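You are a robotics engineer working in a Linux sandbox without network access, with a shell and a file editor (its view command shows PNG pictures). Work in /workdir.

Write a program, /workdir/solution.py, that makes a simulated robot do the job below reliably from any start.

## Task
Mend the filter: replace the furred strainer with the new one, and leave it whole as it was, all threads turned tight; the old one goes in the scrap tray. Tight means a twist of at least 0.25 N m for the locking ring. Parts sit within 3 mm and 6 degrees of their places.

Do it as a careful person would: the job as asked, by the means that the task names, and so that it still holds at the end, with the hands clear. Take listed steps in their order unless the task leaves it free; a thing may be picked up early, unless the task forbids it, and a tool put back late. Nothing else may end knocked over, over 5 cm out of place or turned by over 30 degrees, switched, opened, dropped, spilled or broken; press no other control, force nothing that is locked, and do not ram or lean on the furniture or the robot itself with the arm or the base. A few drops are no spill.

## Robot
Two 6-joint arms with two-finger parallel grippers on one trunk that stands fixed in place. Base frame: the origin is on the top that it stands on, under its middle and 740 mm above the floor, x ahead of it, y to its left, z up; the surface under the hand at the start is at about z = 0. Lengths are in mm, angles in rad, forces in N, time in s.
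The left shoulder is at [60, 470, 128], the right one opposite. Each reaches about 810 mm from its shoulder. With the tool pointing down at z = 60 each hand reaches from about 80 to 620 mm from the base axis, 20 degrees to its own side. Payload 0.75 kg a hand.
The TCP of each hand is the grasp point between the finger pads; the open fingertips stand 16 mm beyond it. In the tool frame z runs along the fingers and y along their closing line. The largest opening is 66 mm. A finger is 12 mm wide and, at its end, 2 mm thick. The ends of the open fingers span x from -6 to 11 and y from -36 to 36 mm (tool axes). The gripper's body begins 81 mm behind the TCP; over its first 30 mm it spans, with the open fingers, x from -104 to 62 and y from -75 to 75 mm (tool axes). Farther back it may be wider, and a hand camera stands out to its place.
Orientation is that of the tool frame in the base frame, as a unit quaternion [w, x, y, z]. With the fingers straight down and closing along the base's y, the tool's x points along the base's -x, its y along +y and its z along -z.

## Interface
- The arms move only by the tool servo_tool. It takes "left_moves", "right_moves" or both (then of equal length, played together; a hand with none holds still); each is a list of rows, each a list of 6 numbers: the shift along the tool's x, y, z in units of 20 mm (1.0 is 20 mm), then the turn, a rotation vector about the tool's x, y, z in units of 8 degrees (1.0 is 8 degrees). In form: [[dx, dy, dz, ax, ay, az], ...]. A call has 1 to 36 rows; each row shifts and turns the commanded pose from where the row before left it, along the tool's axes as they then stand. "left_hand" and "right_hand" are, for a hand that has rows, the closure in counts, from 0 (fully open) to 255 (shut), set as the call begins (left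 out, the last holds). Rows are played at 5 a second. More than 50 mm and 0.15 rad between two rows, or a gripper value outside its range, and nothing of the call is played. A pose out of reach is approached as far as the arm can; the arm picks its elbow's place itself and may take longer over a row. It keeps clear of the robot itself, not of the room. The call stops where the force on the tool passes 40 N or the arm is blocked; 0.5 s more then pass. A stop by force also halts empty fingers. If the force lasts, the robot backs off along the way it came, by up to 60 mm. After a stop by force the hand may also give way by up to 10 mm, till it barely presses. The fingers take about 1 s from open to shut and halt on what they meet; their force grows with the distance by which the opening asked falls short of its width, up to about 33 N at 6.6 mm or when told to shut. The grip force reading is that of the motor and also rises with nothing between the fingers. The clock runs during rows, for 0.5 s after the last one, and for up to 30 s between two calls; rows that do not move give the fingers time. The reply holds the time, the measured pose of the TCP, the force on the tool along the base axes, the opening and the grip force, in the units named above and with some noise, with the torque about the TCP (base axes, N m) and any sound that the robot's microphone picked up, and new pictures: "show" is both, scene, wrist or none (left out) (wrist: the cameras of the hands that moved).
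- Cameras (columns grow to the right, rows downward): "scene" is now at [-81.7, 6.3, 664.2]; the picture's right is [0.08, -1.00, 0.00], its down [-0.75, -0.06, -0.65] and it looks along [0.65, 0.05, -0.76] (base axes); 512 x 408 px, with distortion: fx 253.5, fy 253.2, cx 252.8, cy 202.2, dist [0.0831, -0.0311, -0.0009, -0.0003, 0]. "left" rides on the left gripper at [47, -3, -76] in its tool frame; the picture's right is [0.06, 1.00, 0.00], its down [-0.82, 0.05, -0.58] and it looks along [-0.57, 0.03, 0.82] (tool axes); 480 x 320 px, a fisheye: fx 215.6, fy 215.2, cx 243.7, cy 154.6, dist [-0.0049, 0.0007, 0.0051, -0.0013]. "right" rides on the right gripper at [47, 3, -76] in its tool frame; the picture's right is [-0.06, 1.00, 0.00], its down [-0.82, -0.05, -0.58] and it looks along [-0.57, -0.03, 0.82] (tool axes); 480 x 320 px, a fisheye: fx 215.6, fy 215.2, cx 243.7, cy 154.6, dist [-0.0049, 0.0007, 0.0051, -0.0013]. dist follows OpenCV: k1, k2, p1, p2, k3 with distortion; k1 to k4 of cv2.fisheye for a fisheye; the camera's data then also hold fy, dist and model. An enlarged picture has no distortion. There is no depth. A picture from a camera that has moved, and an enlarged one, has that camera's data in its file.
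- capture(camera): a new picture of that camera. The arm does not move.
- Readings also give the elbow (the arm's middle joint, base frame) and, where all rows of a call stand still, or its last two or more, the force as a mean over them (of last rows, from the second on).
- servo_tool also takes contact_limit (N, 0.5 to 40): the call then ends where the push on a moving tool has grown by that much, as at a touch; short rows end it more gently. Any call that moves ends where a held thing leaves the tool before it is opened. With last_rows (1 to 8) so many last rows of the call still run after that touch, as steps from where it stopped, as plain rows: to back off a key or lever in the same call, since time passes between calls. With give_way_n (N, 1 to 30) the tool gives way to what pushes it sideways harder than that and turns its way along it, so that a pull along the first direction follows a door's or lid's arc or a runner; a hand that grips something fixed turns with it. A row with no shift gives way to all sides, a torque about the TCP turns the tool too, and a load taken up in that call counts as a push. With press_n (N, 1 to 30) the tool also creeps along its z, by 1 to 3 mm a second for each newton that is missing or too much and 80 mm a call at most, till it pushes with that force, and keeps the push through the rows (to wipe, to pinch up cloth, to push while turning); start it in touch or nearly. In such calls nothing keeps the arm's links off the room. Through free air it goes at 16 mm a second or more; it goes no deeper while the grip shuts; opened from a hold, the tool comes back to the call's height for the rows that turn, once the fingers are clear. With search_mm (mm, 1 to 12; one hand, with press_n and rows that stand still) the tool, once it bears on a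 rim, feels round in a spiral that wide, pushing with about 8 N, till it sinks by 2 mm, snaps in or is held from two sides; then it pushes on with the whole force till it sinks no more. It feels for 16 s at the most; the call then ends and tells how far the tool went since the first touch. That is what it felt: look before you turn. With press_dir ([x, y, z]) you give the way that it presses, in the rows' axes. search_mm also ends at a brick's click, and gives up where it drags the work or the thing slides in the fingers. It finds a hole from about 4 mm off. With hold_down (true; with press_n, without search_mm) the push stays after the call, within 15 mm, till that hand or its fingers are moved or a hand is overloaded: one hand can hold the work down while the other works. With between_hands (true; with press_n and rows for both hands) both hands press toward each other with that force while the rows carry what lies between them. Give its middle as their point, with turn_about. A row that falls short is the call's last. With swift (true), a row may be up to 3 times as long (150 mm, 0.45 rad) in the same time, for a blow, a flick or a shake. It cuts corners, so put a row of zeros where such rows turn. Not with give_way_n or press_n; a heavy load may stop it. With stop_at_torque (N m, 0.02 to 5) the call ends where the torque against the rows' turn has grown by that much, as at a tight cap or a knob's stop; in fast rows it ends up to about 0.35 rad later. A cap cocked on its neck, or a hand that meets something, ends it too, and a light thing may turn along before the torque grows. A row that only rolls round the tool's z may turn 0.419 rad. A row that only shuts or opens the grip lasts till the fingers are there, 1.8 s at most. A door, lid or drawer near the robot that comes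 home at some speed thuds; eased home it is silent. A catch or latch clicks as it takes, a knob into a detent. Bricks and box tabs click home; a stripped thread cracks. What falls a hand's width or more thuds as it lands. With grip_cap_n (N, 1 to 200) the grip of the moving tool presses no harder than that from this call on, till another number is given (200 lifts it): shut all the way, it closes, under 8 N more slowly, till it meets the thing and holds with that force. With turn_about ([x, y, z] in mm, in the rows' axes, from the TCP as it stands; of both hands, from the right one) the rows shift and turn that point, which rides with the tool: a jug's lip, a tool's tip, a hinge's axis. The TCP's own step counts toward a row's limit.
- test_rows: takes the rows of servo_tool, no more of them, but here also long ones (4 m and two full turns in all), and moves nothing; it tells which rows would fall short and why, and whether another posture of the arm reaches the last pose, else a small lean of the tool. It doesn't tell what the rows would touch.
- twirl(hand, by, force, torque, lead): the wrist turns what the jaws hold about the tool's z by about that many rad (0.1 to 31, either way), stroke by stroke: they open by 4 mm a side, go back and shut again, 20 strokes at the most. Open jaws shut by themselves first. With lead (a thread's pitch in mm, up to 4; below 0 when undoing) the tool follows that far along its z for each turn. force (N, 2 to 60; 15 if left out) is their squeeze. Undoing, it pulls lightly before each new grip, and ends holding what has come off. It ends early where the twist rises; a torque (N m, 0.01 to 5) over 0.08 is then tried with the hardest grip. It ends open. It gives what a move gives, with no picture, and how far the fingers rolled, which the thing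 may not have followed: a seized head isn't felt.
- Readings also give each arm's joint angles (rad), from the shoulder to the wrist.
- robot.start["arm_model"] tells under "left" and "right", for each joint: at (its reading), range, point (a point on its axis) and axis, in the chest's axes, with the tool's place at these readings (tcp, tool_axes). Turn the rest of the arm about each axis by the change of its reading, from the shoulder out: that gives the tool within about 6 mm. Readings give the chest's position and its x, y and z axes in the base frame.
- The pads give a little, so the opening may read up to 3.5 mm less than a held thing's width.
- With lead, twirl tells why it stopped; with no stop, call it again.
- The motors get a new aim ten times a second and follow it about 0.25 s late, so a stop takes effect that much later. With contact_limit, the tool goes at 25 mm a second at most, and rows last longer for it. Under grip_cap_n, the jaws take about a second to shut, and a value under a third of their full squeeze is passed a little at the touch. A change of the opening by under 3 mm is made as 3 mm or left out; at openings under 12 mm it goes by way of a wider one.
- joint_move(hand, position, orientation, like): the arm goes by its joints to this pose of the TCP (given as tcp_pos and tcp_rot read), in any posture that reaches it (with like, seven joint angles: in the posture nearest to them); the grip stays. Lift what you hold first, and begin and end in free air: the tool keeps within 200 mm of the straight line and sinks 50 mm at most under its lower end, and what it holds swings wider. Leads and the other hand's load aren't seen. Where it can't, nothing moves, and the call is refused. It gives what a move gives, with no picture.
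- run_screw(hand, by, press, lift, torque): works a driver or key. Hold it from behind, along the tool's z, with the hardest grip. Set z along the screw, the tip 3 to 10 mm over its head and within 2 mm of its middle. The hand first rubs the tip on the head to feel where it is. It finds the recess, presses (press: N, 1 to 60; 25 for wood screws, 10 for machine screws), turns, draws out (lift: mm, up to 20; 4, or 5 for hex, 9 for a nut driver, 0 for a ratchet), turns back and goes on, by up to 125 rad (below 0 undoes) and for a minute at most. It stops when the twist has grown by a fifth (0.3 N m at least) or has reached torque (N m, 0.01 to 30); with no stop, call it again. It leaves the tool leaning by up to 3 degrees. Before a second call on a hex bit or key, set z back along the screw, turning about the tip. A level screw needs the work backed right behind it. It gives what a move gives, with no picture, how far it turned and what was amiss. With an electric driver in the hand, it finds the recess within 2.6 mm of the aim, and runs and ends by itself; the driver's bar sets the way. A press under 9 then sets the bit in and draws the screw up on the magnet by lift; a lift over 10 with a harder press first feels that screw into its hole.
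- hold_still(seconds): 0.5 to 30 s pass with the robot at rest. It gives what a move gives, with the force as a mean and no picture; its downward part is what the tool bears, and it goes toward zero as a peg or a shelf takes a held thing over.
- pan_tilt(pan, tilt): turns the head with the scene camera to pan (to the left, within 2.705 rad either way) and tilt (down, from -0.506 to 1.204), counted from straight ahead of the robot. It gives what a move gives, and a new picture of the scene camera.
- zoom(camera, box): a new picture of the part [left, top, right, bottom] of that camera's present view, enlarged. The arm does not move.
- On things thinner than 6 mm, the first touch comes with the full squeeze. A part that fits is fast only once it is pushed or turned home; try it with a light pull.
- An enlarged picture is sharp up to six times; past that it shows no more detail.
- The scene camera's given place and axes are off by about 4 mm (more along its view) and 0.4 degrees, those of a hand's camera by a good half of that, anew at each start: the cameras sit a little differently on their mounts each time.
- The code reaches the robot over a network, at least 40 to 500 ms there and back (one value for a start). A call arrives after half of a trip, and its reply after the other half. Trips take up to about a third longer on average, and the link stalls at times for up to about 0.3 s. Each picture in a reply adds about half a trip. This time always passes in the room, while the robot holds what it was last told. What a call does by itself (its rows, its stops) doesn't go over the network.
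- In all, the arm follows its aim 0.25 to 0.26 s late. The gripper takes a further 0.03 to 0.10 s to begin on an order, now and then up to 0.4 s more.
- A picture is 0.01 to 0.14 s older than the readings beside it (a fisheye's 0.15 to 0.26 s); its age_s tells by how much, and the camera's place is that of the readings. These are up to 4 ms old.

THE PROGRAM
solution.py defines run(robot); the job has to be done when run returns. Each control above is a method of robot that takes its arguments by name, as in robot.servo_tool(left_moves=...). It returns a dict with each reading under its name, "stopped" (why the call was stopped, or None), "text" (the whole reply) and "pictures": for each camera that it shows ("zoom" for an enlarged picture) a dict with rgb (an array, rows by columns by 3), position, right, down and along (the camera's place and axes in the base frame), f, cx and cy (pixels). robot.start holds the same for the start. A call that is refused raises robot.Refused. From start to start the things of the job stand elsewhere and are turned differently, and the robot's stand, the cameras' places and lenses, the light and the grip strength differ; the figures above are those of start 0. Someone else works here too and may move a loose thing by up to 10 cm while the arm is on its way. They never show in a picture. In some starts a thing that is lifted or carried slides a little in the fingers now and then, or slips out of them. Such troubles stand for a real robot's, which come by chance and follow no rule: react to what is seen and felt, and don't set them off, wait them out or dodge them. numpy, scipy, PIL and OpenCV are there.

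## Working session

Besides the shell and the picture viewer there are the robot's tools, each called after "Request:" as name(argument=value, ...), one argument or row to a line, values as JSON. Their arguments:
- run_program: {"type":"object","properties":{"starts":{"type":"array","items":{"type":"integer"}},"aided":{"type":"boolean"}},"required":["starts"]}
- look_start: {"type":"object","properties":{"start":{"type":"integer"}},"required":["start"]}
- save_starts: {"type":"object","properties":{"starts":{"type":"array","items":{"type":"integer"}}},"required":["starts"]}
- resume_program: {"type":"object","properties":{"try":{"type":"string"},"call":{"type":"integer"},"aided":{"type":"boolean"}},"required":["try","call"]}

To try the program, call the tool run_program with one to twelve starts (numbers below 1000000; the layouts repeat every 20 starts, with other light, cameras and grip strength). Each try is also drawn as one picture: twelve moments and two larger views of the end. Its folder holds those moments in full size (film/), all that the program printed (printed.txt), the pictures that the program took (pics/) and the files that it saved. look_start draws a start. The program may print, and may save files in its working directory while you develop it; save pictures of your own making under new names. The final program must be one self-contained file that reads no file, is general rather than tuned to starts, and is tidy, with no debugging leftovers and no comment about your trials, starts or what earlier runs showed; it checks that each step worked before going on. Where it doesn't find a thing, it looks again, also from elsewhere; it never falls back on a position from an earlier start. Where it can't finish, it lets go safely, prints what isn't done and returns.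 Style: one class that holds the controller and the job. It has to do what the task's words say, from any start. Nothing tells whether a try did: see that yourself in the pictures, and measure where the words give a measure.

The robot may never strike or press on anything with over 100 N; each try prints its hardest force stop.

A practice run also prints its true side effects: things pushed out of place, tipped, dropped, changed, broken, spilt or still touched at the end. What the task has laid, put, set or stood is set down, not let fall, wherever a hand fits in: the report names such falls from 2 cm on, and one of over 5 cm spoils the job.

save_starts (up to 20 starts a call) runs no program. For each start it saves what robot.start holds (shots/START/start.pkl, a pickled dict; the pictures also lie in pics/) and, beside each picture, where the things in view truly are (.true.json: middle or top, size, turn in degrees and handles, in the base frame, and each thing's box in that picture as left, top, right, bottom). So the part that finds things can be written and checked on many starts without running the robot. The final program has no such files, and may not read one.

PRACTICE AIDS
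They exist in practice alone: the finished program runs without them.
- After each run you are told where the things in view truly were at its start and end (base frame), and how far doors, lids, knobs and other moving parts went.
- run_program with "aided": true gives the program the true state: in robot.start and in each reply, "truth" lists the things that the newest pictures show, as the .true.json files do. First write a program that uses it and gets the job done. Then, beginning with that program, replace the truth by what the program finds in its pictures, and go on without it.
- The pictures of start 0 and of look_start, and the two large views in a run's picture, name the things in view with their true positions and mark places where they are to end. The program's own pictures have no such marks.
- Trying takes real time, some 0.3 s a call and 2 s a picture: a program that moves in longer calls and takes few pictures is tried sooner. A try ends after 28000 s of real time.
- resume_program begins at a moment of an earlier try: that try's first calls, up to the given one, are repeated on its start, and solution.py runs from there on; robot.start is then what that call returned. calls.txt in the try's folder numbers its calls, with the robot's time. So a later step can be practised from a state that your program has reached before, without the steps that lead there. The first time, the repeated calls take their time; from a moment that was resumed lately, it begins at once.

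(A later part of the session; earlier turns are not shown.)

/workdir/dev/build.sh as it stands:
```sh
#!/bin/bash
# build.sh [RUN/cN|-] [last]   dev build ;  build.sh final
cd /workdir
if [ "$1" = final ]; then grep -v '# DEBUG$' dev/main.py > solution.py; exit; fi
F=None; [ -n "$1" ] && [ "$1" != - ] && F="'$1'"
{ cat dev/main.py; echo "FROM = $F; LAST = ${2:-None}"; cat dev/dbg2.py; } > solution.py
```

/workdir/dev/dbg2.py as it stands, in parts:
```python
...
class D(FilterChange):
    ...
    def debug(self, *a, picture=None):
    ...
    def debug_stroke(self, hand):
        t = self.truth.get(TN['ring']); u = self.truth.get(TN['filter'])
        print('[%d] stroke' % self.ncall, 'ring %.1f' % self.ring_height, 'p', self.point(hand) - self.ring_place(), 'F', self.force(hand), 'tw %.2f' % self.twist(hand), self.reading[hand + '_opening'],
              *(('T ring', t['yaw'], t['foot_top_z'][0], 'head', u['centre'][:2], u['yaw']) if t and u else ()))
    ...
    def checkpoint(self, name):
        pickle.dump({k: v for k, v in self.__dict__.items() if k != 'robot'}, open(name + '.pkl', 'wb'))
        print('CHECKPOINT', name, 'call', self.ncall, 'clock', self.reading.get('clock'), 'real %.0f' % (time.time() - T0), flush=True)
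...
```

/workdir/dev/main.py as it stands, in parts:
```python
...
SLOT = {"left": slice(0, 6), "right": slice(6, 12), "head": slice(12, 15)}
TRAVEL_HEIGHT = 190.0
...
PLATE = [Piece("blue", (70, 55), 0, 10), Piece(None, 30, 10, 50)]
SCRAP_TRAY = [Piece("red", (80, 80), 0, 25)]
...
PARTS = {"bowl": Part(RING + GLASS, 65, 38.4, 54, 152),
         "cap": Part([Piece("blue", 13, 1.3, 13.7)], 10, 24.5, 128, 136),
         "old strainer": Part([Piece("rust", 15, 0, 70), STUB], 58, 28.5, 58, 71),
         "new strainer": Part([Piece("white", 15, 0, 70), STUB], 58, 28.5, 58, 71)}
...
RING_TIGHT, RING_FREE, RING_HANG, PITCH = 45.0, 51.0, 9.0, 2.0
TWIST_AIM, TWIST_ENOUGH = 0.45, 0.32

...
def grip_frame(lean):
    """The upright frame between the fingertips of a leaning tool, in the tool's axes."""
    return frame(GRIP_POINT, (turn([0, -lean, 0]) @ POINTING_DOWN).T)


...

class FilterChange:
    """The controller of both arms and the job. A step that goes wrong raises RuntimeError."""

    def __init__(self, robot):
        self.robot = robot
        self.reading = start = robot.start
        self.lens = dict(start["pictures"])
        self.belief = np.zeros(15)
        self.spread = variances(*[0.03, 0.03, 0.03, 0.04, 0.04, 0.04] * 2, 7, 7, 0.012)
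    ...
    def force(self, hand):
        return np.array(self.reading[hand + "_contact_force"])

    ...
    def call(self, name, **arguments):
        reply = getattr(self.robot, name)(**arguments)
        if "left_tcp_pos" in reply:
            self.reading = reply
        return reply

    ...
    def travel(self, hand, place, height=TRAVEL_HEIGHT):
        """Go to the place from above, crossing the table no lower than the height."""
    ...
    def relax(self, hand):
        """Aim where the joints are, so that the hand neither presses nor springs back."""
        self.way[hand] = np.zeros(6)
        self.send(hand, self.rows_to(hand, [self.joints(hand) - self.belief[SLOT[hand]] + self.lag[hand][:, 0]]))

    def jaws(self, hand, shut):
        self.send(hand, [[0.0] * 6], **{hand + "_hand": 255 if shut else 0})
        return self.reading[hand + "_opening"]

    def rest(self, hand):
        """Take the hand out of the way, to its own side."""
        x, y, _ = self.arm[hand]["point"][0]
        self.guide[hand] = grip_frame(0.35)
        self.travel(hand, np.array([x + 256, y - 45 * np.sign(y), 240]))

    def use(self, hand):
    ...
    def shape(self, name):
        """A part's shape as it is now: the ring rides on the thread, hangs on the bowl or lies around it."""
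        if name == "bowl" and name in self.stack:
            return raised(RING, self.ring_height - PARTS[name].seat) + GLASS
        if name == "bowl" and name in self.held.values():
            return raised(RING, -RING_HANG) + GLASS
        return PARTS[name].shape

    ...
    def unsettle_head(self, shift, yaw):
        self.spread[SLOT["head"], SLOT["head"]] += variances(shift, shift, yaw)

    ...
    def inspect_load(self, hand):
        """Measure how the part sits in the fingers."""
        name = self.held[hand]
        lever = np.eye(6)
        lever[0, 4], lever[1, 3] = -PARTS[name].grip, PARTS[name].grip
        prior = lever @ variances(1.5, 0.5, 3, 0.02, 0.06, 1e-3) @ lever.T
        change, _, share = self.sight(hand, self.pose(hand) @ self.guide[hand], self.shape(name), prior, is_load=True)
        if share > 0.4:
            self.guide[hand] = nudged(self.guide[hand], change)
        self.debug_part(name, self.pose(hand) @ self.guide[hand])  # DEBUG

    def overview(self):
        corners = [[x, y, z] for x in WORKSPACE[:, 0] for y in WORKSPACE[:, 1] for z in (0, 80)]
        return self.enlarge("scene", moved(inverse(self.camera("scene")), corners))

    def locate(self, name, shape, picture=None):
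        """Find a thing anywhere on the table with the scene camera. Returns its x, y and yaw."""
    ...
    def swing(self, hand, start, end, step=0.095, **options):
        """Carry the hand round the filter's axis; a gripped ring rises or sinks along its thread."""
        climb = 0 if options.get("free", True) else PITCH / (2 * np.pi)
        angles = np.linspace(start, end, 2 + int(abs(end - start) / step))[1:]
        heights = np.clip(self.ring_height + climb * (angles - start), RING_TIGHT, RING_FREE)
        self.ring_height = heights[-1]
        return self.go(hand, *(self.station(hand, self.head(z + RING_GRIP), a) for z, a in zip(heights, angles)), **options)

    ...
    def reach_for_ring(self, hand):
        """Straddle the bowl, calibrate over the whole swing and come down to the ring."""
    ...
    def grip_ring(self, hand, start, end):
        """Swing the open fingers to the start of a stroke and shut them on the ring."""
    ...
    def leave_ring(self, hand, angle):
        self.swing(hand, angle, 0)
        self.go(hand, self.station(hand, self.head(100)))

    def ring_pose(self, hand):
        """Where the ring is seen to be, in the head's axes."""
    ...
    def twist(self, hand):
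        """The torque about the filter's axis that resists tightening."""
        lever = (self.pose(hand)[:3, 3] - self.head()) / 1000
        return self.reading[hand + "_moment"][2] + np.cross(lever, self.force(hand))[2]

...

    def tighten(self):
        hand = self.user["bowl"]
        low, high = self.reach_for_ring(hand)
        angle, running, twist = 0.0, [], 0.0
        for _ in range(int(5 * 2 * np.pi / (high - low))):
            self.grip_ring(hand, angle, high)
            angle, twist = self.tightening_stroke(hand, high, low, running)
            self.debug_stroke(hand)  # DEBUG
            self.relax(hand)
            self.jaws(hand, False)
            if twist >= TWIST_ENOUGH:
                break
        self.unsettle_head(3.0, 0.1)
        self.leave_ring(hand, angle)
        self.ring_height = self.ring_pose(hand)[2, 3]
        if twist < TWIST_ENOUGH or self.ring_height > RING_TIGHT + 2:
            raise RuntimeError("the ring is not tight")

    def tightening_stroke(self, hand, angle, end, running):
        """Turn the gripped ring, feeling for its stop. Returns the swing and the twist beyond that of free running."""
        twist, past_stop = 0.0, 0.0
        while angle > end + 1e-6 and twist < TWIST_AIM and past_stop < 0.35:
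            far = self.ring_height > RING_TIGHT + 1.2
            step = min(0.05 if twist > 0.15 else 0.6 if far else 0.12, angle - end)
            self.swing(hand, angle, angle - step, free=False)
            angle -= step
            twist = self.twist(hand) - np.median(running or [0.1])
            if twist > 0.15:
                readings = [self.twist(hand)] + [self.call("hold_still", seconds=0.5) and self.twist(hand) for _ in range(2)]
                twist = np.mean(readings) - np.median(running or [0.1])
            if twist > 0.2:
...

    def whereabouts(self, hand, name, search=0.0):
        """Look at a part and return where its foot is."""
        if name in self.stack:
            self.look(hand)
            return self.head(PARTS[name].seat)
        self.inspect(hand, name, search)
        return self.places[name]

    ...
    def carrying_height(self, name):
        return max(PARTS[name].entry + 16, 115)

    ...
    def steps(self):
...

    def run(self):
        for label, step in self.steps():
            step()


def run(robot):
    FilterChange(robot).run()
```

```bash
cd /workdir && python3 - <<'EOF'
s=open('dev/main.py').read()
def rep(a,b,n=1):
    global s
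    assert s.count(a)>=1,a
    s=s.replace(a,b)
a=s.index("    def tighten(self):"); b=s.index("    def whereabouts")
s=s[:a]+'''    def tighten(self):
        hand = self.user["bowl"]
        low, high = self.reach_for_ring(hand)
        angle, twists = 0.0, []
        for _ in range(int(5 * 2 * np.pi / (high - low))):
            self.grip_ring(hand, angle, high)
            angle = self.tightening_stroke(hand, high, low, twists)
            self.debug_stroke(hand)  # DEBUG
            self.relax(hand)
            self.jaws(hand, False)
            if at_stop(twists):
                break
        self.unsettle_head(3.0, 0.1)
        self.leave_ring(hand, angle)
        self.ring_height = self.ring_pose(hand)[2, 3]
        if np.mean(excess(twists)[-2:]) < TWIST_ENOUGH or self.ring_height > RING_TIGHT + 2:
            raise RuntimeError("the ring is not tight")

    def tightening_stroke(self, hand, angle, end, twists):
        """Turn the gripped ring, in ever smaller steps as it nears its stop. Returns the swing reached."""
        while angle > end + 1e-6 and not at_stop(twists):
            step = 0.05 if excess(twists)[-1] > 0.13 else 0.12 if self.ring_height < RING_TIGHT + 1.2 else 0.6
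            step = min(step, angle - end)
            self.swing(hand, angle, angle - step, free=False)
            angle -= step
            twists.append(self.twist(hand))
            self.debug("twist", angle, self.ring_height, twists[-1], excess(twists)[-1], self.force(hand))  # DEBUG
        return angle

'''+s[b:]
rep('''class FilterChange:''','''def excess(twists):
    """The twists read so far, less that of the freely running ring, which includes the arm's friction."""
    twists = np.array([RUNNING_TWIST] * 5 + twists)
    return twists - np.median(twists)


def at_stop(twists):
    last = excess(twists)
    return (last[-2] > 0.27 and last[-1] > TWIST_AIM) or last[-5:].min() > 0.2


class FilterChange:''')
rep("TWIST_AIM, TWIST_ENOUGH = 0.45, 0.32","RUNNING_TWIST, TWIST_AIM, TWIST_ENOUGH = 0.1, 0.42, 0.3")
rep('''        self.guide[hand] = grip_frame(0.35)
        self.travel(hand, np.array([x + 256, y - 45 * np.sign(y), 240]))
''','''        name = self.held[hand]
        if not name:
            self.guide[hand] = grip_frame(0.35)
        self.travel(hand, np.array([x + 256, y - 45 * np.sign(y), self.carrying_height(name) if name else 240]), 0 if name else TRAVEL_HEIGHT)
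''')
a=s.index("    def run(self):"); b=s.index("def run(robot)")
s=s[:a]+'''    def recover(self):
        """Draw the working hand back and find the things anew."""
        hand = self.active
        name = self.held[hand]
        if name and abs(self.jaws(hand, True) - PARTS[name].width) > 3:
            raise SystemExit("lost " + name)
        if not name:
            self.relax(hand)
            self.jaws(hand, False)
        self.rest(hand)
        picture = self.overview()
        found = self.locate("filter", PLATE, picture)
        self.belief[SLOT["head"]] = found
        self.unsettle_head(8, 0.02)
        for name in self.places:
            self.places[name][:2] = self.locate(name, SCRAP_TRAY if name == "scrap tray" else self.shape(name), picture)[:2]

    def run(self):
        for label, step in self.steps():
            for attempt in range(3):
                try:
                    if attempt:
                        self.recover()
                    step()
                    break
                except (RuntimeError, self.robot.Refused) as trouble:
                    print("TROUBLE trying to %s: %s" % (label, trouble))
            else:
                return


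'''+s[b:]
open('dev/main.py','w').write(s)
s=open('dev/dbg2.py').read()
s=s.replace("""    d.run()""","""    try: d.run()
    except SystemExit as e:
        print('EXIT', e); d.checkpoint('lost'); d.call('capture', camera='scene'); d.overview()""")
open('dev/dbg2.py','w').write(s)
EOF
dev/build.sh -
```

```text
(no output)
```

Request:
run_program(
  starts=[1,2,3,4,5,7,8,9,10,11,12,13],
  aided=true,
)

```text
start 1: the program ran to its end; ended at 843 s after 462 calls; force stops 0; side effects: none; picture: runs/025_start1/film.png
truly, at the start (base frame, mm): inlet filter head middle [385.0, 1.0, 36.0], turned -82.0 degrees; new strainer middle [278.0, 171.0, 43.0], turned -74.0 degrees; centring cap middle [385.0, 1.0, 136.0], turned -82.0 degrees; filter bowl middle [385.0, 1.0, 103.0], turned -82.0 degrees; locking ring middle [385.0, 1.0, 54.0], turned -82.0 degrees; furred strainer middle [385.0, 1.0, 97.0], turned -82.0 degrees; scrap top [322.0, -254.0, 4.0], turned -110.0 degrees; scrap tray middle [322.0, -254.0, 13.0], turned -110.0 degrees; cartridge tray middle [321.0, 240.0, 7.0], turned -74.0 degrees; filter leaflet middle [605.0, -10.0, 133.0], turned -90.0 degrees
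truly, at the end (base frame, mm): inlet filter head middle [373.0, -12.0, 36.0], turned -80.0 degrees; new strainer middle [373.0, -11.0, 97.0], turned -77.0 degrees; centring cap middle [373.0, -11.0, 136.0], turned -75.0 degrees; filter bowl middle [373.0, -11.0, 103.0], turned -68.0 degrees; locking ring middle [373.0, -12.0, 54.0], turned 18.0 degrees; furred strainer middle [328.0, -258.0, 43.0], turned -96.0 degrees; scrap top [322.0, -254.0, 4.0], turned -110.0 degrees; scrap tray middle [322.0, -254.0, 13.0], turned -110.0 degrees; cartridge tray middle [321.0, 240.0, 7.0], turned -74.0 degrees
 0.17 0.08 [ 7.8  9.8 -3.7] 
[421] twist 0.54 45.73 0.1 0.01 [ 8.   9.3 -4. ] 
[422] twist 0.42 45.69 0.07 -0.02 [ 8.6  9.7 -3.6] 
[423] twist 0.3 45.65 0.11 0.02 [ 8.8 11.5 -4.5] 
[424] twist 0.18 45.61 0.08 -0.02 [ 8.5 10.9 -4.3] 
[425] twist 0.06 45.58 0.08 -0.01 [ 9.4 11.3 -5.4] 
[426] twist -0.06 45.54 0.06 -0.03 [ 0.9 -2.1 -2.9] 
[427] twist -0.18 45.5 0.1 0.01 [ 0.1 -2.5 -1.1] 
[428] twist -0.3 45.46 0.08 -0.01 [ 0.  -2.5  0.4] 
[429] twist -0.42 45.42 0.1 0.01 [-1.3 -4.   0.1] 
[430] twist -0.54 45.39 0.09 -0.0 [-2.9 -5.8 -0.1] 
[431] twist -0.66 45.35 0.11 0.01 [-1.7 -5.8  1.6] 
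[432] twist -0.78 45.31 0.08 -0.02 [-2.  -6.5  1.5] 
[433] twist -0.9 45.27 0.09 -0.0 [-2.9 -8.8  0.4] 
[433] stroke ring 45.3 p [ 2.08 -0.66  0.56] F [-2.9 -8.8  0.4] tw 0.09 57.2 T ring 117.0 45.0 head [373.0, -12.0] -80.0
[437] sight right blue [-0.87  0.14 -0.04 -0.01 -0.01 -0.11] [0.52 0.11 0.22 0.14 0.17 0.22] 0.98 dbg/437_75.jpg
[437]   surprise 0.48 
      head [369.44 -12.39] yaw 98.9 err [-3.56 -0.39] -1.1 off [ -6.9    3.03  -2.1  -12.16  49.5    8.25]
[439] settle 2 [-1.06  0.36 -0.32] 
[441] twist 0.78 45.23 0.16 0.07 [ 6.1  9.4 -1. ] 
[442] twist 0.66 45.19 0.12 0.02 [ 6.5  7.4 -1.7] 
[443] twist 0.54 45.16 0.11 0.02 [ 7.1  9.2 -2.4] 
[444] twist 0.42 45.12 0.11 0.02 [ 6.9  7.9 -3.6] 
[445] twist 0.3 45.08 0.04 -0.05 [ 5.5  7.  -3. ] 
[446] twist 0.18 45.04 0.1 0.01 [ 5.7  6.8 -3.4] 
[447] twist 0.06 45.0 0.11 0.01 [ 7.6  9.7 -5.4] 
[448] twist -0.06 45.0 0.05 -0.05 [-3.4 -6.2  2.8] 
[449] twist -0.18 45.0 0.06 -0.03 [-2.2 -5.4  0.7] 
[450] twist -0.3 45.0 0.12 0.02 [-2.5 -6.6  1.9] 
[451] twist -0.42 45.0 0.09 -0.01 [-1.9 -5.4  0.9] 
[452] twist -0.54 45.0 0.07 -0.02 [-1.5 -6.2  0.4] 
[453] twist -0.66 45.0 0.22 0.12 [-2.9 -7.8 -0.1] 
[454] twist -0.78 45.0 0.5 0.41 [-1.9 -8.   0. ] 
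[455] twist -0.83 45.0 0.59 0.5 [-2.9 -9.4 -0.4] 
[455] stroke ring 45.0 p [ 1.21 -0.01  0.62] F [-2.9 -9.4 -0.4] tw 0.59 56.4 T ring 18.0 45.0 head [373.0, -12.0] -80.0
[460] sight right blue [ 0.01 -1.26  0.89 -0.09 -0.05 -0.25] [0.12 0.12 0.23 0.13 0.15 0.17] 0.97 dbg/460_76.jpg
[460]   surprise 0.44 
      head [370.19 -12.57] yaw 98.6 err [-2.81 -0.57] -1.4 off [ -6.84   3.55  -0.61 -11.34  49.31   7.84]
[461] sight right dark [ 0.44  0.45 -0.62 -0.31 -0.04  0.  ] [0.26 0.29 0.48 0.87 0.86 0.06] 0.89 dbg/461_77.jpg
      part ring [370.63 -12.12  44.38] tilt [-0.04  0.32] err [-2.37 -0.07 -0.12] true tilt 0
CHECKPOINT c9 call 461 clock 835.3 real 1595
===== clear the hands

start 2: the program ran to its end; ended at 696 s after 472 calls; force stops 0; side effects: none; picture: runs/025_start2/film.png
truly, at the start (base frame, mm): inlet filter head middle [298.0, 3.0, 36.0], turned -53.0 degrees; new strainer middle [231.0, 206.0, 43.0], turned -85.0 degrees; centring cap middle [298.0, 3.0, 136.0], turned -53.0 degrees; filter bowl middle [298.0, 3.0, 103.0], turned -53.0 degrees; locking ring middle [298.0, 3.0, 54.0], turned -53.0 degrees; furred strainer middle [298.0, 3.0, 97.0], turned -53.0 degrees; scrap top [276.0, -231.0, 4.0], turned -61.0 degrees; scrap tray middle [276.0, -231.0, 13.0], turned -61.0 degrees; cartridge tray middle [286.0, 267.0, 7.0], turned -85.0 degrees; filter leaflet middle [555.0, -10.0, 133.0], turned -90.0 degrees
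truly, at the end (base frame, mm): inlet filter head middle [293.0, 13.0, 36.0], turned -53.0 degrees; new strainer middle [292.0, 13.0, 97.0], turned -95.0 degrees; centring cap middle [293.0, 12.0, 136.0], turned -58.0 degrees; filter bowl middle [292.0, 13.0, 103.0], turned -54.0 degrees; locking ring middle [293.0, 13.0, 54.0], turned 82.0 degrees; furred strainer middle [283.0, -236.0, 43.0], turned -68.0 degrees; scrap top [276.0, -231.0, 4.0], turned -61.0 degrees; cartridge tray middle [286.0, 267.0, 7.0], turned -85.0 degrees; scrap tray middle [276.0, -231.0, 13.0], turned -61.0 degrees
.23 -0.17 -0.07 -0.02 -0.31] [0.11 0.12 0.2  0.16 0.13 0.17] 1.0 dbg/435_74.jpg
[435]   surprise 0.9 
      head [296.15  11.65] yaw 127.2 err [3.15 0.65] 0.2 off [-2.83 -2.82  4.12 -5.43 -8.23 20.19]
[435] settle 0 [-0.53 -0.16 -0.5 ] 
[437] twist 0.78 45.81 0.17 0.07 [  3.9 -12.   -3.2] 
[438] twist 0.66 45.77 0.08 -0.02 [ 2.5 -7.9 -2.2] 
[439] twist 0.54 45.73 0.12 0.02 [ 1.7 -8.4 -2.7] 
[440] twist 0.42 45.69 0.1 -0.0 [  3.8 -10.3  -3.6] 
[441] twist 0.3 45.65 0.14 0.04 [ 3.5 -9.  -4. ] 
[442] twist 0.18 45.61 0.09 -0.01 [  5.5 -11.   -4.7] 
[443] twist 0.06 45.58 0.04 -0.06 [  4.3 -11.7  -4.9] 
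[444] twist -0.06 45.54 0.09 -0.01 [-2.5  2.5 -1.6] 
[445] twist -0.18 45.5 0.07 -0.03 [-3.7  4.8 -0.2] 
[446] twist -0.3 45.46 0.09 -0.01 [-2.7  0.9 -1.1] 
[447] twist -0.42 45.42 0.07 -0.03 [-3.8  4.8 -0.4] 
[448] twist -0.54 45.39 0.07 -0.03 [-4.9  5.2 -0.4] 
[449] twist -0.66 45.35 0.12 0.02 [-5.1  5.6 -0.4] 
[450] twist -0.78 45.31 0.09 -0.01 [-5.5  4.5  0.3] 
[451] twist -0.9 45.27 0.14 0.04 [-6.   6.8  0.7] 
[451] stroke ring 45.3 p [-0.88  0.16  0.17] F [-6.   6.8  0.7] tw 0.14 56.9 T ring 137.0 45.0 head [293.0, 12.0] -53.0
[455] sight left blue [0.75 0.69 0.05 0.06 0.04 0.18] [0.11 0.12 0.22 0.16 0.14 0.17] 1.0 dbg/455_75.jpg
[455]   surprise 0.85 
      head [295.54  12.1 ] yaw 127.4 err [2.54 0.1 ] 0.4 off [-3.38 -2.62  4.1  -5.86 -7.73 19.42]
[455] settle 0 [0.67 0.96 0.39] 
[457] twist 0.78 45.23 0.1 0.0 [  4.2 -11.2  -3.9] 
[458] twist 0.66 45.19 0.12 0.02 [  5.7 -11.7  -4.2] 
[459] twist 0.54 45.16 0.11 0.01 [  4.6 -13.   -5.8] 
[460] twist 0.42 45.12 0.1 0.0 [ 3.7 -9.7 -3.6] 
[461] twist 0.3 45.08 0.09 -0.01 [  3.1 -10.4  -4.8] 
[462] twist 0.18 45.04 0.12 0.02 [  4.2 -10.3  -4.4] 
[463] twist 0.06 45.0 0.24 0.14 [ 3.4 -8.9 -5.3] 
[464] twist 0.01 45.0 0.46 0.36 [-5.1  6.7 -0.2] 
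[465] twist -0.04 45.0 0.65 0.55 [-6.2  6.8  0.7] 
[465] stroke ring 45.0 p [-0.17  1.14 -0.36] F [-6.2  6.8  0.7] tw 0.65 56.3 T ring 82.0 45.0 head [293.0, 13.0] -53.0
[470] sight left blue [ 1.22  0.16  1.62 -0.09  0.32 -1.23] [0.35 0.11 0.28 0.12 0.16 0.25] 1.0 dbg/470_76.jpg
[470]   surprise 1.91 
      head [293.59  14.11] yaw 126.3 err [0.59 1.11] -0.7 off [-3.1  -1.54  5.95 -5.37 -5.45 22.88]
[471] sight left dark [ 1.27 -0.24 -1.23  0.12  0.81  0.  ] [0.24 0.33 0.53 0.96 0.82 0.06] 0.86 dbg/471_77.jpg
      part ring [294.86  13.88  43.77] tilt [ 0.81 -0.12] err [ 1.99  0.86 -0.73] true tilt 0
CHECKPOINT c9 call 471 clock 689.7 real 1378
===== clear the hands

start 3: the program ran to its end; ended at 695 s after 492 calls; force stops 0; side effects: none; picture: runs/025_start3/film.png
truly, at the start (base frame, mm): inlet filter head middle [401.0, 53.0, 36.0], turned -124.0 degrees; new strainer middle [271.0, 253.0, 43.0], turned -83.0 degrees; centring cap middle [401.0, 53.0, 136.0], turned -124.0 degrees; filter bowl middle [401.0, 53.0, 103.0], turned -124.0 degrees; locking ring middle [401.0, 53.0, 54.0], turned -124.0 degrees; furred strainer middle [401.0, 53.0, 97.0], turned -124.0 degrees; scrap top [333.0, -219.0, 4.0], turned -84.0 degrees; scrap tray middle [333.0, -219.0, 13.0], turned -84.0 degrees; cartridge tray middle [324.0, 315.0, 7.0], turned -83.0 degrees; filter leaflet middle [611.0, 28.0, 133.0], turned -90.0 degrees
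truly, at the end (base frame, mm): inlet filter head middle [395.0, 57.0, 36.0], turned -126.0 degrees; new strainer middle [395.0, 57.0, 97.0], turned -91.0 degrees; centring cap middle [395.0, 57.0, 136.0], turned -130.0 degrees; filter bowl middle [396.0, 57.0, 103.0], turned -129.0 degrees; locking ring middle [395.0, 57.0, 54.0], turned -24.0 degrees; furred strainer middle [334.0, -216.0, 43.0], turned -145.0 degrees; scrap top [333.0, -219.0, 4.0], turned -84.0 degrees; cartridge tray middle [324.0, 315.0, 7.0], turned -83.0 degrees; scrap tray middle [333.0, -219.0, 13.0], turned -84.0 degrees
 0.9] 
[453] twist -0.66 45.35 0.08 -0.02 [-3.9  3.2  0.5] 
[454] twist -0.78 45.31 0.09 -0.01 [-4.5  3.8  0.5] 
[455] twist -0.9 45.27 0.14 0.04 [-5.1  5.1 -0.8] 
[455] stroke ring 45.3 p [-1.63 -0.96 -0.81] F [-5.1  5.1 -0.8] tw 0.14 56.4 T ring 87.0 46.0 head [395.0, 57.0] -126.0
[459] sight left blue [ 0.97  0.47 -0.12  0.08 -0.13  0.33] [0.1  0.14 0.22 0.17 0.13 0.18] 1.0 dbg/459_88.jpg
[459]   surprise 1.04 
      head [401.66  53.49] yaw 54.4 err [ 6.66 -3.51] 0.4 off [ -4.11   6.78 -18.02  22.5  -13.09  44.84]
[460] settle 1 [-0.06  0.1  -0.8 ] 
[462] twist 0.78 45.23 0.19 0.09 [ 3.6 -6.5 -0.3] 
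[463] twist 0.66 45.19 0.14 0.04 [ 1.9 -5.9 -0.1] 
[464] twist 0.54 45.16 0.13 0.03 [ 3.1 -5.1 -0.3] 
[465] twist 0.42 45.12 0.08 -0.02 [ 3.5 -6.   0.2] 
[466] twist 0.3 45.08 0.13 0.03 [ 4.  -8.4  0.1] 
[467] twist 0.18 45.04 0.1 0.0 [ 4.3 -6.8  0.1] 
[468] twist 0.06 45.0 0.1 -0.0 [ 3.6 -4.8 -0.6] 
[469] twist -0.06 45.0 0.07 -0.03 [-2.7  2.2 -0.6] 
[470] twist -0.18 45.0 0.09 -0.0 [-3.   1.7 -0.3] 
[471] twist -0.3 45.0 0.1 -0.0 [-3.7  2.   0.9] 
[472] twist -0.42 45.0 0.07 -0.03 [-3.9  3.3 -0.4] 
[473] twist -0.54 45.0 0.14 0.04 [-3.1  1.8  0.1] 
[474] twist -0.66 45.0 0.12 0.02 [-3.7  1.8  0.4] 
[475] twist -0.78 45.0 0.17 0.07 [-4.1  3.8  0.2] 
[476] twist -0.9 45.0 0.34 0.24 [-4.6  2.9  0.8] 
[476] stroke ring 45.0 p [-1.04 -0.35  0.17] F [-4.6  2.9  0.8] tw 0.34 56.8 T ring -17.0 45.0 head [395.0, 57.0] -126.0
[480] sight left blue [-0.51  0.3   0.13 -0.05  0.07 -0.53] [0.11 0.13 0.2  0.16 0.15 0.17] 1.0 dbg/480_89.jpg
[480]   surprise 0.97 
      head [401.37  53.72] yaw 53.9 err [ 6.37 -3.28] -0.1 off [ -4.63   6.98 -17.86  22.13 -12.3   44.58]
[481] settle 1 [-0.22 -0.02  0.7 ] 
[483] twist 0.85 45.0 0.45 0.36 [ 5.1 -9.7 -2.2] 
[484] twist 0.8 45.0 0.5 0.4 [ 2.  -7.8 -2.2] 
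[485] twist 0.75 45.0 0.58 0.48 [ 4.  -8.9 -2.9] 
[485] stroke ring 45.0 p [ 0.88 -0.87 -0.64] F [ 4.  -8.9 -2.9] tw 0.58 57.0 T ring -24.0 45.0 head [395.0, 57.0] -126.0
[490] sight left blue [ 0.4  -0.44  0.88 -0.52 -0.45 -0.15] [0.12 0.19 0.26 0.17 0.12 0.2 ] 0.96 dbg/490_90.jpg
[490]   surprise 4.52 
      head [399.4   54.14] yaw 54.2 err [ 4.4  -2.86] 0.2 off [ -4.28   6.96 -17.73  27.69  -5.52  52.41]
[491] sight left dark [-0.07 -0.44  0.5   0.22  0.06 -0.  ] [0.24 0.28 0.68 0.95 0.89 0.06] 0.79 dbg/491_91.jpg
      part ring [399.32  53.7   45.5 ] tilt [ 0.06 -0.22] err [ 4.33 -3.34  1.  ] true tilt 0
CHECKPOINT c9 call 491 clock 689.3 real 1315
===== clear the hands

start 4: the program ran to its end; ended at 660 s after 458 calls; force stops 0; side effects: none; picture: runs/025_start4/film.png
truly, at the start (base frame, mm): inlet filter head middle [317.0, 53.0, 36.0], turned -57.0 degrees; new strainer middle [227.0, 275.0, 43.0], turned -102.0 degrees; centring cap middle [317.0, 53.0, 136.0], turned -57.0 degrees; filter bowl middle [317.0, 53.0, 103.0], turned -57.0 degrees; locking ring middle [317.0, 53.0, 54.0], turned -57.0 degrees; furred strainer middle [317.0, 53.0, 97.0], turned -57.0 degrees; scrap top [292.0, -218.0, 4.0], turned -84.0 degrees; cartridge tray middle [297.0, 316.0, 7.0], turned -102.0 degrees; scrap tray middle [292.0, -218.0, 13.0], turned -84.0 degrees; filter leaflet middle [555.0, 40.0, 133.0], turned -90.0 degrees
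truly, at the end (base frame, mm): inlet filter head middle [312.0, 61.0, 36.0], turned -58.0 degrees; new strainer middle [312.0, 60.0, 97.0], turned -113.0 degrees; centring cap middle [312.0, 60.0, 136.0], turned -44.0 degrees; filter bowl middle [312.0, 60.0, 103.0], turned -58.0 degrees; locking ring middle [312.0, 61.0, 54.0], turned 76.0 degrees; furred strainer middle [294.0, -222.0, 43.0], turned -73.0 degrees; scrap top [292.0, -218.0, 4.0], turned -84.0 degrees; cartridge tray middle [297.0, 316.0, 7.0], turned -102.0 degrees; scrap tray middle [292.0, -218.0, 13.0], turned -84.0 degrees
 0.16 0.13 0.17] 0.99 dbg/417_74.jpg
[417]   surprise 3.82 
      head [319.49  65.22] yaw 122.4 err [7.49 4.22] 0.4 off [  7.44   4.11  -9.   -62.49  -6.94 -12.09]
[419] settle 2 [ 0.4  -0.84  0.55] 
[421] twist 0.78 45.81 0.16 0.05 [ 4.  -8.6 -3.8] 
[422] twist 0.66 45.77 0.16 0.06 [ 3.7 -9.2 -3.3] 
[423] twist 0.54 45.73 0.14 0.03 [ 4.  -8.7 -4.5] 
[424] twist 0.42 45.69 0.1 -0.01 [ 4.8 -7.8 -3.4] 
[425] twist 0.3 45.65 0.11 0.0 [ 3.5 -7.6 -2.4] 
[426] twist 0.18 45.61 0.08 -0.03 [ 4.5 -6.7 -2.8] 
[427] twist 0.06 45.58 0.05 -0.05 [ 4.9 -8.  -3. ] 
[428] twist -0.06 45.54 0.07 -0.03 [-4.8  6.4  1.9] 
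[429] twist -0.18 45.5 0.08 -0.02 [-3.7  3.8  1.6] 
[430] twist -0.3 45.46 0.08 -0.02 [-3.3  4.8  1.5] 
[431] twist -0.42 45.42 0.08 -0.02 [-4.1  6.2  2.1] 
[432] twist -0.54 45.39 0.08 -0.02 [-3.4  6.6  0.7] 
[433] twist -0.66 45.35 0.15 0.05 [-3.6  6.  -0.8] 
[434] twist -0.78 45.31 0.1 0.0 [-3.9  7.3 -1.1] 
[435] twist -0.9 45.27 0.16 0.06 [-4.5  5.9 -0.1] 
[435] stroke ring 45.3 p [ 1.04  0.58 -0.32] F [-4.5  5.9 -0.1] tw 0.16 57.0 T ring 142.0 45.0 head [312.0, 61.0] -58.0
[439] sight left blue [-0.    0.19  0.08  0.02  0.07  0.18] [0.1  0.12 0.19 0.16 0.13 0.15] 1.0 dbg/439_75.jpg
[439]   surprise 0.23 
      head [319.28  65.41] yaw 122.6 err [7.28 4.41] 0.6 off [  7.4    4.05  -8.69 -62.18  -6.31 -12.83]
[440] settle 1 [ 0.09 -0.24  0.17] 
[442] twist 0.78 45.23 0.13 0.03 [ 2.  -6.1 -2.7] 
[443] twist 0.66 45.19 0.1 -0.0 [ 2.4 -7.7 -1.3] 
[444] twist 0.54 45.16 0.13 0.03 [ 1.4 -6.7 -2.5] 
[445] twist 0.42 45.12 0.11 0.01 [ 1.8 -6.3 -1.4] 
[446] twist 0.3 45.08 0.11 0.01 [ 2.2 -6.1 -2.1] 
[447] twist 0.18 45.04 0.11 0.01 [ 2.3 -6.7 -1.7] 
[448] twist 0.06 45.0 0.08 -0.02 [ 2.9 -6.4 -2.4] 
[449] twist -0.06 45.0 0.23 0.13 [-4.6  3.7  0.6] 
[450] twist -0.18 45.0 0.51 0.4 [-4.9  3.   0.3] 
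[451] twist -0.23 45.0 0.68 0.57 [-5.   3.8  0. ] 
[451] stroke ring 45.0 p [1.41 0.05 0.7 ] F [-5.   3.8  0. ] tw 0.68 56.3 T ring 76.0 45.0 head [312.0, 61.0] -58.0
[456] sight left blue [-0.98 -0.21  1.93 -0.18  0.4  -0.27] [0.38 0.12 0.32 0.13 0.17 0.27] 0.95 dbg/456_76.jpg
[456]   surprise 2.09 
      head [318.29  66.15] yaw 122.6 err [6.29 5.15] 0.6 off [  8.04   5.04  -6.12 -61.8   -2.88  -8.14]
[457] sight left dark [ 0.43  0.06  0.17 -0.01  0.03  0.  ] [0.23 0.28 0.49 0.82 0.79 0.06] 0.75 dbg/457_77.jpg
      part ring [318.73  66.21  45.17] tilt [0.03 0.01] err [6.73 5.21 0.67] true tilt 0
CHECKPOINT c9 call 457 clock 654.4 real 1265
===== clear the hands

start 5: the program crashed; ended at 10 s after 11 calls; force stops 0; side effects: none; picture: runs/025_start5/film.png
truly, at the start (base frame, mm): inlet filter head middle [246.0, -78.0, 36.0], turned -86.0 degrees; new strainer middle [270.0, 146.0, 43.0], turned -83.0 degrees; centring cap middle [246.0, -78.0, 136.0], turned -86.0 degrees; filter bowl middle [246.0, -78.0, 103.0], turned -86.0 degrees; locking ring middle [246.0, -78.0, 54.0], turned -86.0 degrees; furred strainer middle [246.0, -78.0, 97.0], turned -86.0 degrees; scrap top [326.0, -252.0, 4.0], turned -93.0 degrees; scrap tray middle [326.0, -252.0, 13.0], turned -93.0 degrees; cartridge tray middle [323.0, 207.0, 7.0], turned -83.0 degrees; filter leaflet middle [604.0, -8.0, 133.0], turned -91.0 degrees
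truly, at the end (base frame, mm): inlet filter head middle [246.0, -78.0, 36.0], turned -86.0 degrees; new strainer middle [270.0, 146.0, 43.0], turned -83.0 degrees; centring cap middle [246.0, -78.0, 136.0], turned -86.0 degrees; filter bowl middle [246.0, -78.0, 103.0], turned -86.0 degrees; locking ring middle [246.0, -78.0, 54.0], turned -86.0 degrees; furred strainer middle [246.0, -78.0, 97.0], turned -86.0 degrees; scrap top [326.0, -252.0, 4.0], turned -93.0 degrees; scrap tray middle [326.0, -252.0, 13.0], turned -93.0 degrees; cartridge tray middle [323.0, 207.0, 7.0], turned -83.0 degrees
CHECKPOINT c0 call 0 clock 0.0 real 0
===== find the things
[3] mount left [-0.27 -0.91  1.11  0.03  0.01 -0.  ] 1.0 dbg/003_1.jpg
[6] mount right [ 4.3   1.04 -3.74 -0.06  0.    0.09] 0.94 dbg/006_2.jpg
[9] sight scene blue [-2.67 -4.57 -2.58  0.25 -0.15  2.32] [0.14 0.46 0.88 0.27 0.31 0.16] 0.94 dbg/009_3.jpg
      part filter [244.65 -72.54  -2.58] tilt [ 0.26 -0.13] err [-1.2   5.38 -3.08] true tilt 0
[10] sight scene red [ 7.34 -9.88 -7.27  0.21  0.46 -3.77] [0.54 0.33 0.81 0.23 0.19 0.13] 0.97 dbg/010_4.jpg
      part scrap tray [ 327.34 -249.88   -7.27] tilt [ 0.45 -0.23] err [ 1.43  2.07 -7.77] true tilt 0
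[11] sight scene white [-0.24  0.44  0.42  0.36  0.11 -0.2 ] [ 1.49  0.17  2.48  0.21  0.33 11.3 ] 1.0 dbg/011_5.jpg
      part new strainer [271.61 152.31   0.42] tilt [ 0.24 -0.3 ] err [ 1.77  6.11 -3.58] true tilt 0
solution.py:60: RuntimeWarning: invalid value encountered in divide
  return v / np.linalg.norm(v, axis=-1, keepdims=True)
[11] spot right [  60. -470.] nan dbg/011_6.jpg
TROUBLE trying to find the things: there is no room on the table
Traceback (most recent call last):
  File "solution.py", line 1064, in run
    try: d.run()
         ~~~~~^^
  File "solution.py", line 983, in run
    self.recover()
    ~~~~~~~~~~~~^^
  File "solution.py", line 964, in recover
    name = self.held[hand]
           ~~~~~~~~~^^^^^^
KeyError: None

start 7: the program crashed; ended at 12 s after 11 calls; force stops 0; side effects: none; picture: runs/025_start7/film.png
truly, at the start (base frame, mm): inlet filter head middle [294.0, -57.0, 36.0], turned -60.0 degrees; new strainer middle [252.0, 110.0, 43.0], turned -89.0 degrees; centring cap middle [294.0, -57.0, 136.0], turned -60.0 degrees; filter bowl middle [294.0, -57.0, 103.0], turned -60.0 degrees; locking ring middle [294.0, -57.0, 54.0], turned -60.0 degrees; furred strainer middle [294.0, -57.0, 97.0], turned -60.0 degrees; scrap top [383.0, -345.0, 4.0], turned -116.0 degrees; scrap tray middle [383.0, -345.0, 13.0], turned -116.0 degrees; filter leaflet middle [605.0, -60.0, 133.0], turned -90.0 degrees; cartridge tray middle [311.0, 165.0, 7.0], turned -89.0 degrees
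truly, at the end (base frame, mm): inlet filter head middle [294.0, -57.0, 36.0], turned -60.0 degrees; new strainer middle [252.0, 110.0, 43.0], turned -89.0 degrees; centring cap middle [294.0, -57.0, 136.0], turned -60.0 degrees; filter bowl middle [294.0, -57.0, 103.0], turned -60.0 degrees; locking ring middle [294.0, -57.0, 54.0], turned -60.0 degrees; furred strainer middle [294.0, -57.0, 97.0], turned -60.0 degrees; scrap top [383.0, -345.0, 4.0], turned -116.0 degrees; scrap tray middle [383.0, -345.0, 13.0], turned -116.0 degrees; cartridge tray middle [311.0, 165.0, 7.0], turned -89.0 degrees
CHECKPOINT c0 call 0 clock 0.0 real 0
===== find the things
[3] mount left [-0.75 -0.15 -0.18  0.08 -0.   -0.07] 0.98 dbg/003_1.jpg
[6] mount right [ 0.47  0.6  -1.88  0.03  0.01 -0.1 ] 0.99 dbg/006_2.jpg
[9] sight scene blue [ 2.14 -8.25 -3.87  0.08  0.06  5.78] [0.38 0.55 1.1  0.29 0.26 0.17] 0.89 dbg/009_3.jpg
      part filter [296.62 -64.62  -3.87] tilt [0.05 0.09] err [ 2.64 -7.57 -4.37] true tilt 0
[10] sight scene red [ -1.62 -11.    -3.98   0.71   0.15  -4.3 ] [0.24 0.8  0.87 0.17 0.25 0.17] 0.95 dbg/010_4.jpg
      part scrap tray [ 389.67 -355.5    -3.98] tilt [ 0.71 -0.14] err [  6.82 -10.53  -4.48] true tilt 0
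[11] sight scene white [-2.33 -0.23  0.03 -0.11  0.07  0.35] [ 1.43  0.16  2.59  0.21  0.33 10.94] 1.0 dbg/011_5.jpg
      part new strainer [253.84 103.11   0.03] tilt [0.03 0.12] err [ 1.86 -6.81 -3.97] true tilt 0
solution.py:60: RuntimeWarning: invalid value encountered in divide
  return v / np.linalg.norm(v, axis=-1, keepdims=True)
[11] spot right [  60. -470.] nan dbg/011_6.jpg
TROUBLE trying to find the things: there is no room on the table
Traceback (most recent call last):
  File "solution.py", line 1064, in run
    try: d.run()
         ~~~~~^^
  File "solution.py", line 983, in run
    self.recover()
    ~~~~~~~~~~~~^^
  File "solution.py", line 964, in recover
    name = self.held[hand]
           ~~~~~~~~~^^^^^^
KeyError: None

start 8: the program ran to its end; ended at 697 s after 453 calls; force stops 0; side effects: none; picture: runs/025_start8/film.png
truly, at the start (base frame, mm): inlet filter head middle [157.0, -46.0, 36.0], turned -63.0 degrees; new strainer middle [190.0, 232.0, 43.0], turned -103.0 degrees; centring cap middle [157.0, -46.0, 136.0], turned -63.0 degrees; filter bowl middle [157.0, -46.0, 103.0], turned -63.0 degrees; locking ring middle [157.0, -46.0, 54.0], turned -63.0 degrees; furred strainer middle [157.0, -46.0, 97.0], turned -63.0 degrees; scrap top [326.0, -255.0, 4.0], turned -85.0 degrees; scrap tray middle [326.0, -255.0, 13.0], turned -85.0 degrees; cartridge tray middle [261.0, 272.0, 7.0], turned -103.0 degrees; filter leaflet middle [556.0, -6.0, 133.0], turned -89.0 degrees
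truly, at the end (base frame, mm): inlet filter head middle [156.0, -60.0, 36.0], turned -65.0 degrees; new strainer middle [156.0, -59.0, 97.0], turned -123.0 degrees; centring cap middle [156.0, -59.0, 136.0], turned -57.0 degrees; filter bowl middle [156.0, -60.0, 103.0], turned -66.0 degrees; locking ring middle [156.0, -60.0, 54.0], turned 77.0 degrees; furred strainer middle [336.0, -256.0, 43.0], turned -103.0 degrees; scrap top [326.0, -255.0, 4.0], turned -85.0 degrees; scrap tray middle [326.0, -255.0, 13.0], turned -85.0 degrees; cartridge tray middle [261.0, 272.0, 7.0], turned -103.0 degrees
.4 off [ 26.07  13.1  -11.09 -83.31  32.08 -34.82]
[413] settle 1 [ 0.35 -0.11  0.57] 
[415] twist 0.78 45.87 0.06 -0.03 [3.  4.3 0. ] 
[416] twist 0.66 45.83 0.08 -0.0 [ 3.5  7.6 -0.3] 
[417] twist 0.54 45.79 0.06 -0.02 [ 3.5 10.4 -0.3] 
[418] twist 0.42 45.75 0.11 0.03 [ 4.1 10.2 -0.1] 
[419] twist 0.3 45.72 0.08 -0.0 [3.  9.1 0.2] 
[420] twist 0.18 45.68 0.01 -0.07 [ 4.9 12.6  1. ] 
[421] twist 0.06 45.64 0.05 -0.04 [ 4.   9.3 -0.1] 
[422] twist -0.06 45.6 0.06 -0.02 [ 0.7 -2.2  0.5] 
[423] twist -0.18 45.56 0.03 -0.05 [ 0.7 -3.1 -0.5] 
[424] twist -0.3 45.53 0.06 -0.01 [-0.3 -2.3  1.2] 
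[425] twist -0.42 45.49 0.08 0.0 [ 1.1 -1.7 -0.5] 
[426] twist -0.54 45.45 0.13 0.05 [-0.1 -2.5  0.3] 
[427] twist -0.66 45.41 0.1 0.02 [ 0.1 -4.4 -0.1] 
[428] twist -0.7 45.4 0.08 -0.0 [ 0.7 -2.7  0.5] 
[428] stroke ring 45.4 p [-0.13  0.9   0.35] F [ 0.7 -2.7  0.5] tw 0.08 57.1 T ring 151.0 45.0 head [156.0, -60.0] -65.0
[432] sight right blue [-0.43  0.41  0.02  0.1  -0.03 -0.01] [0.2  0.11 0.22 0.13 0.16 0.22] 1.0 dbg/432_78.jpg
[432]   surprise 0.4 
      head [149.67 -60.36] yaw 114.7 err [-6.33 -0.36] -0.3 off [ 26.37  13.01 -11.4  -84.52  31.23 -35.02]
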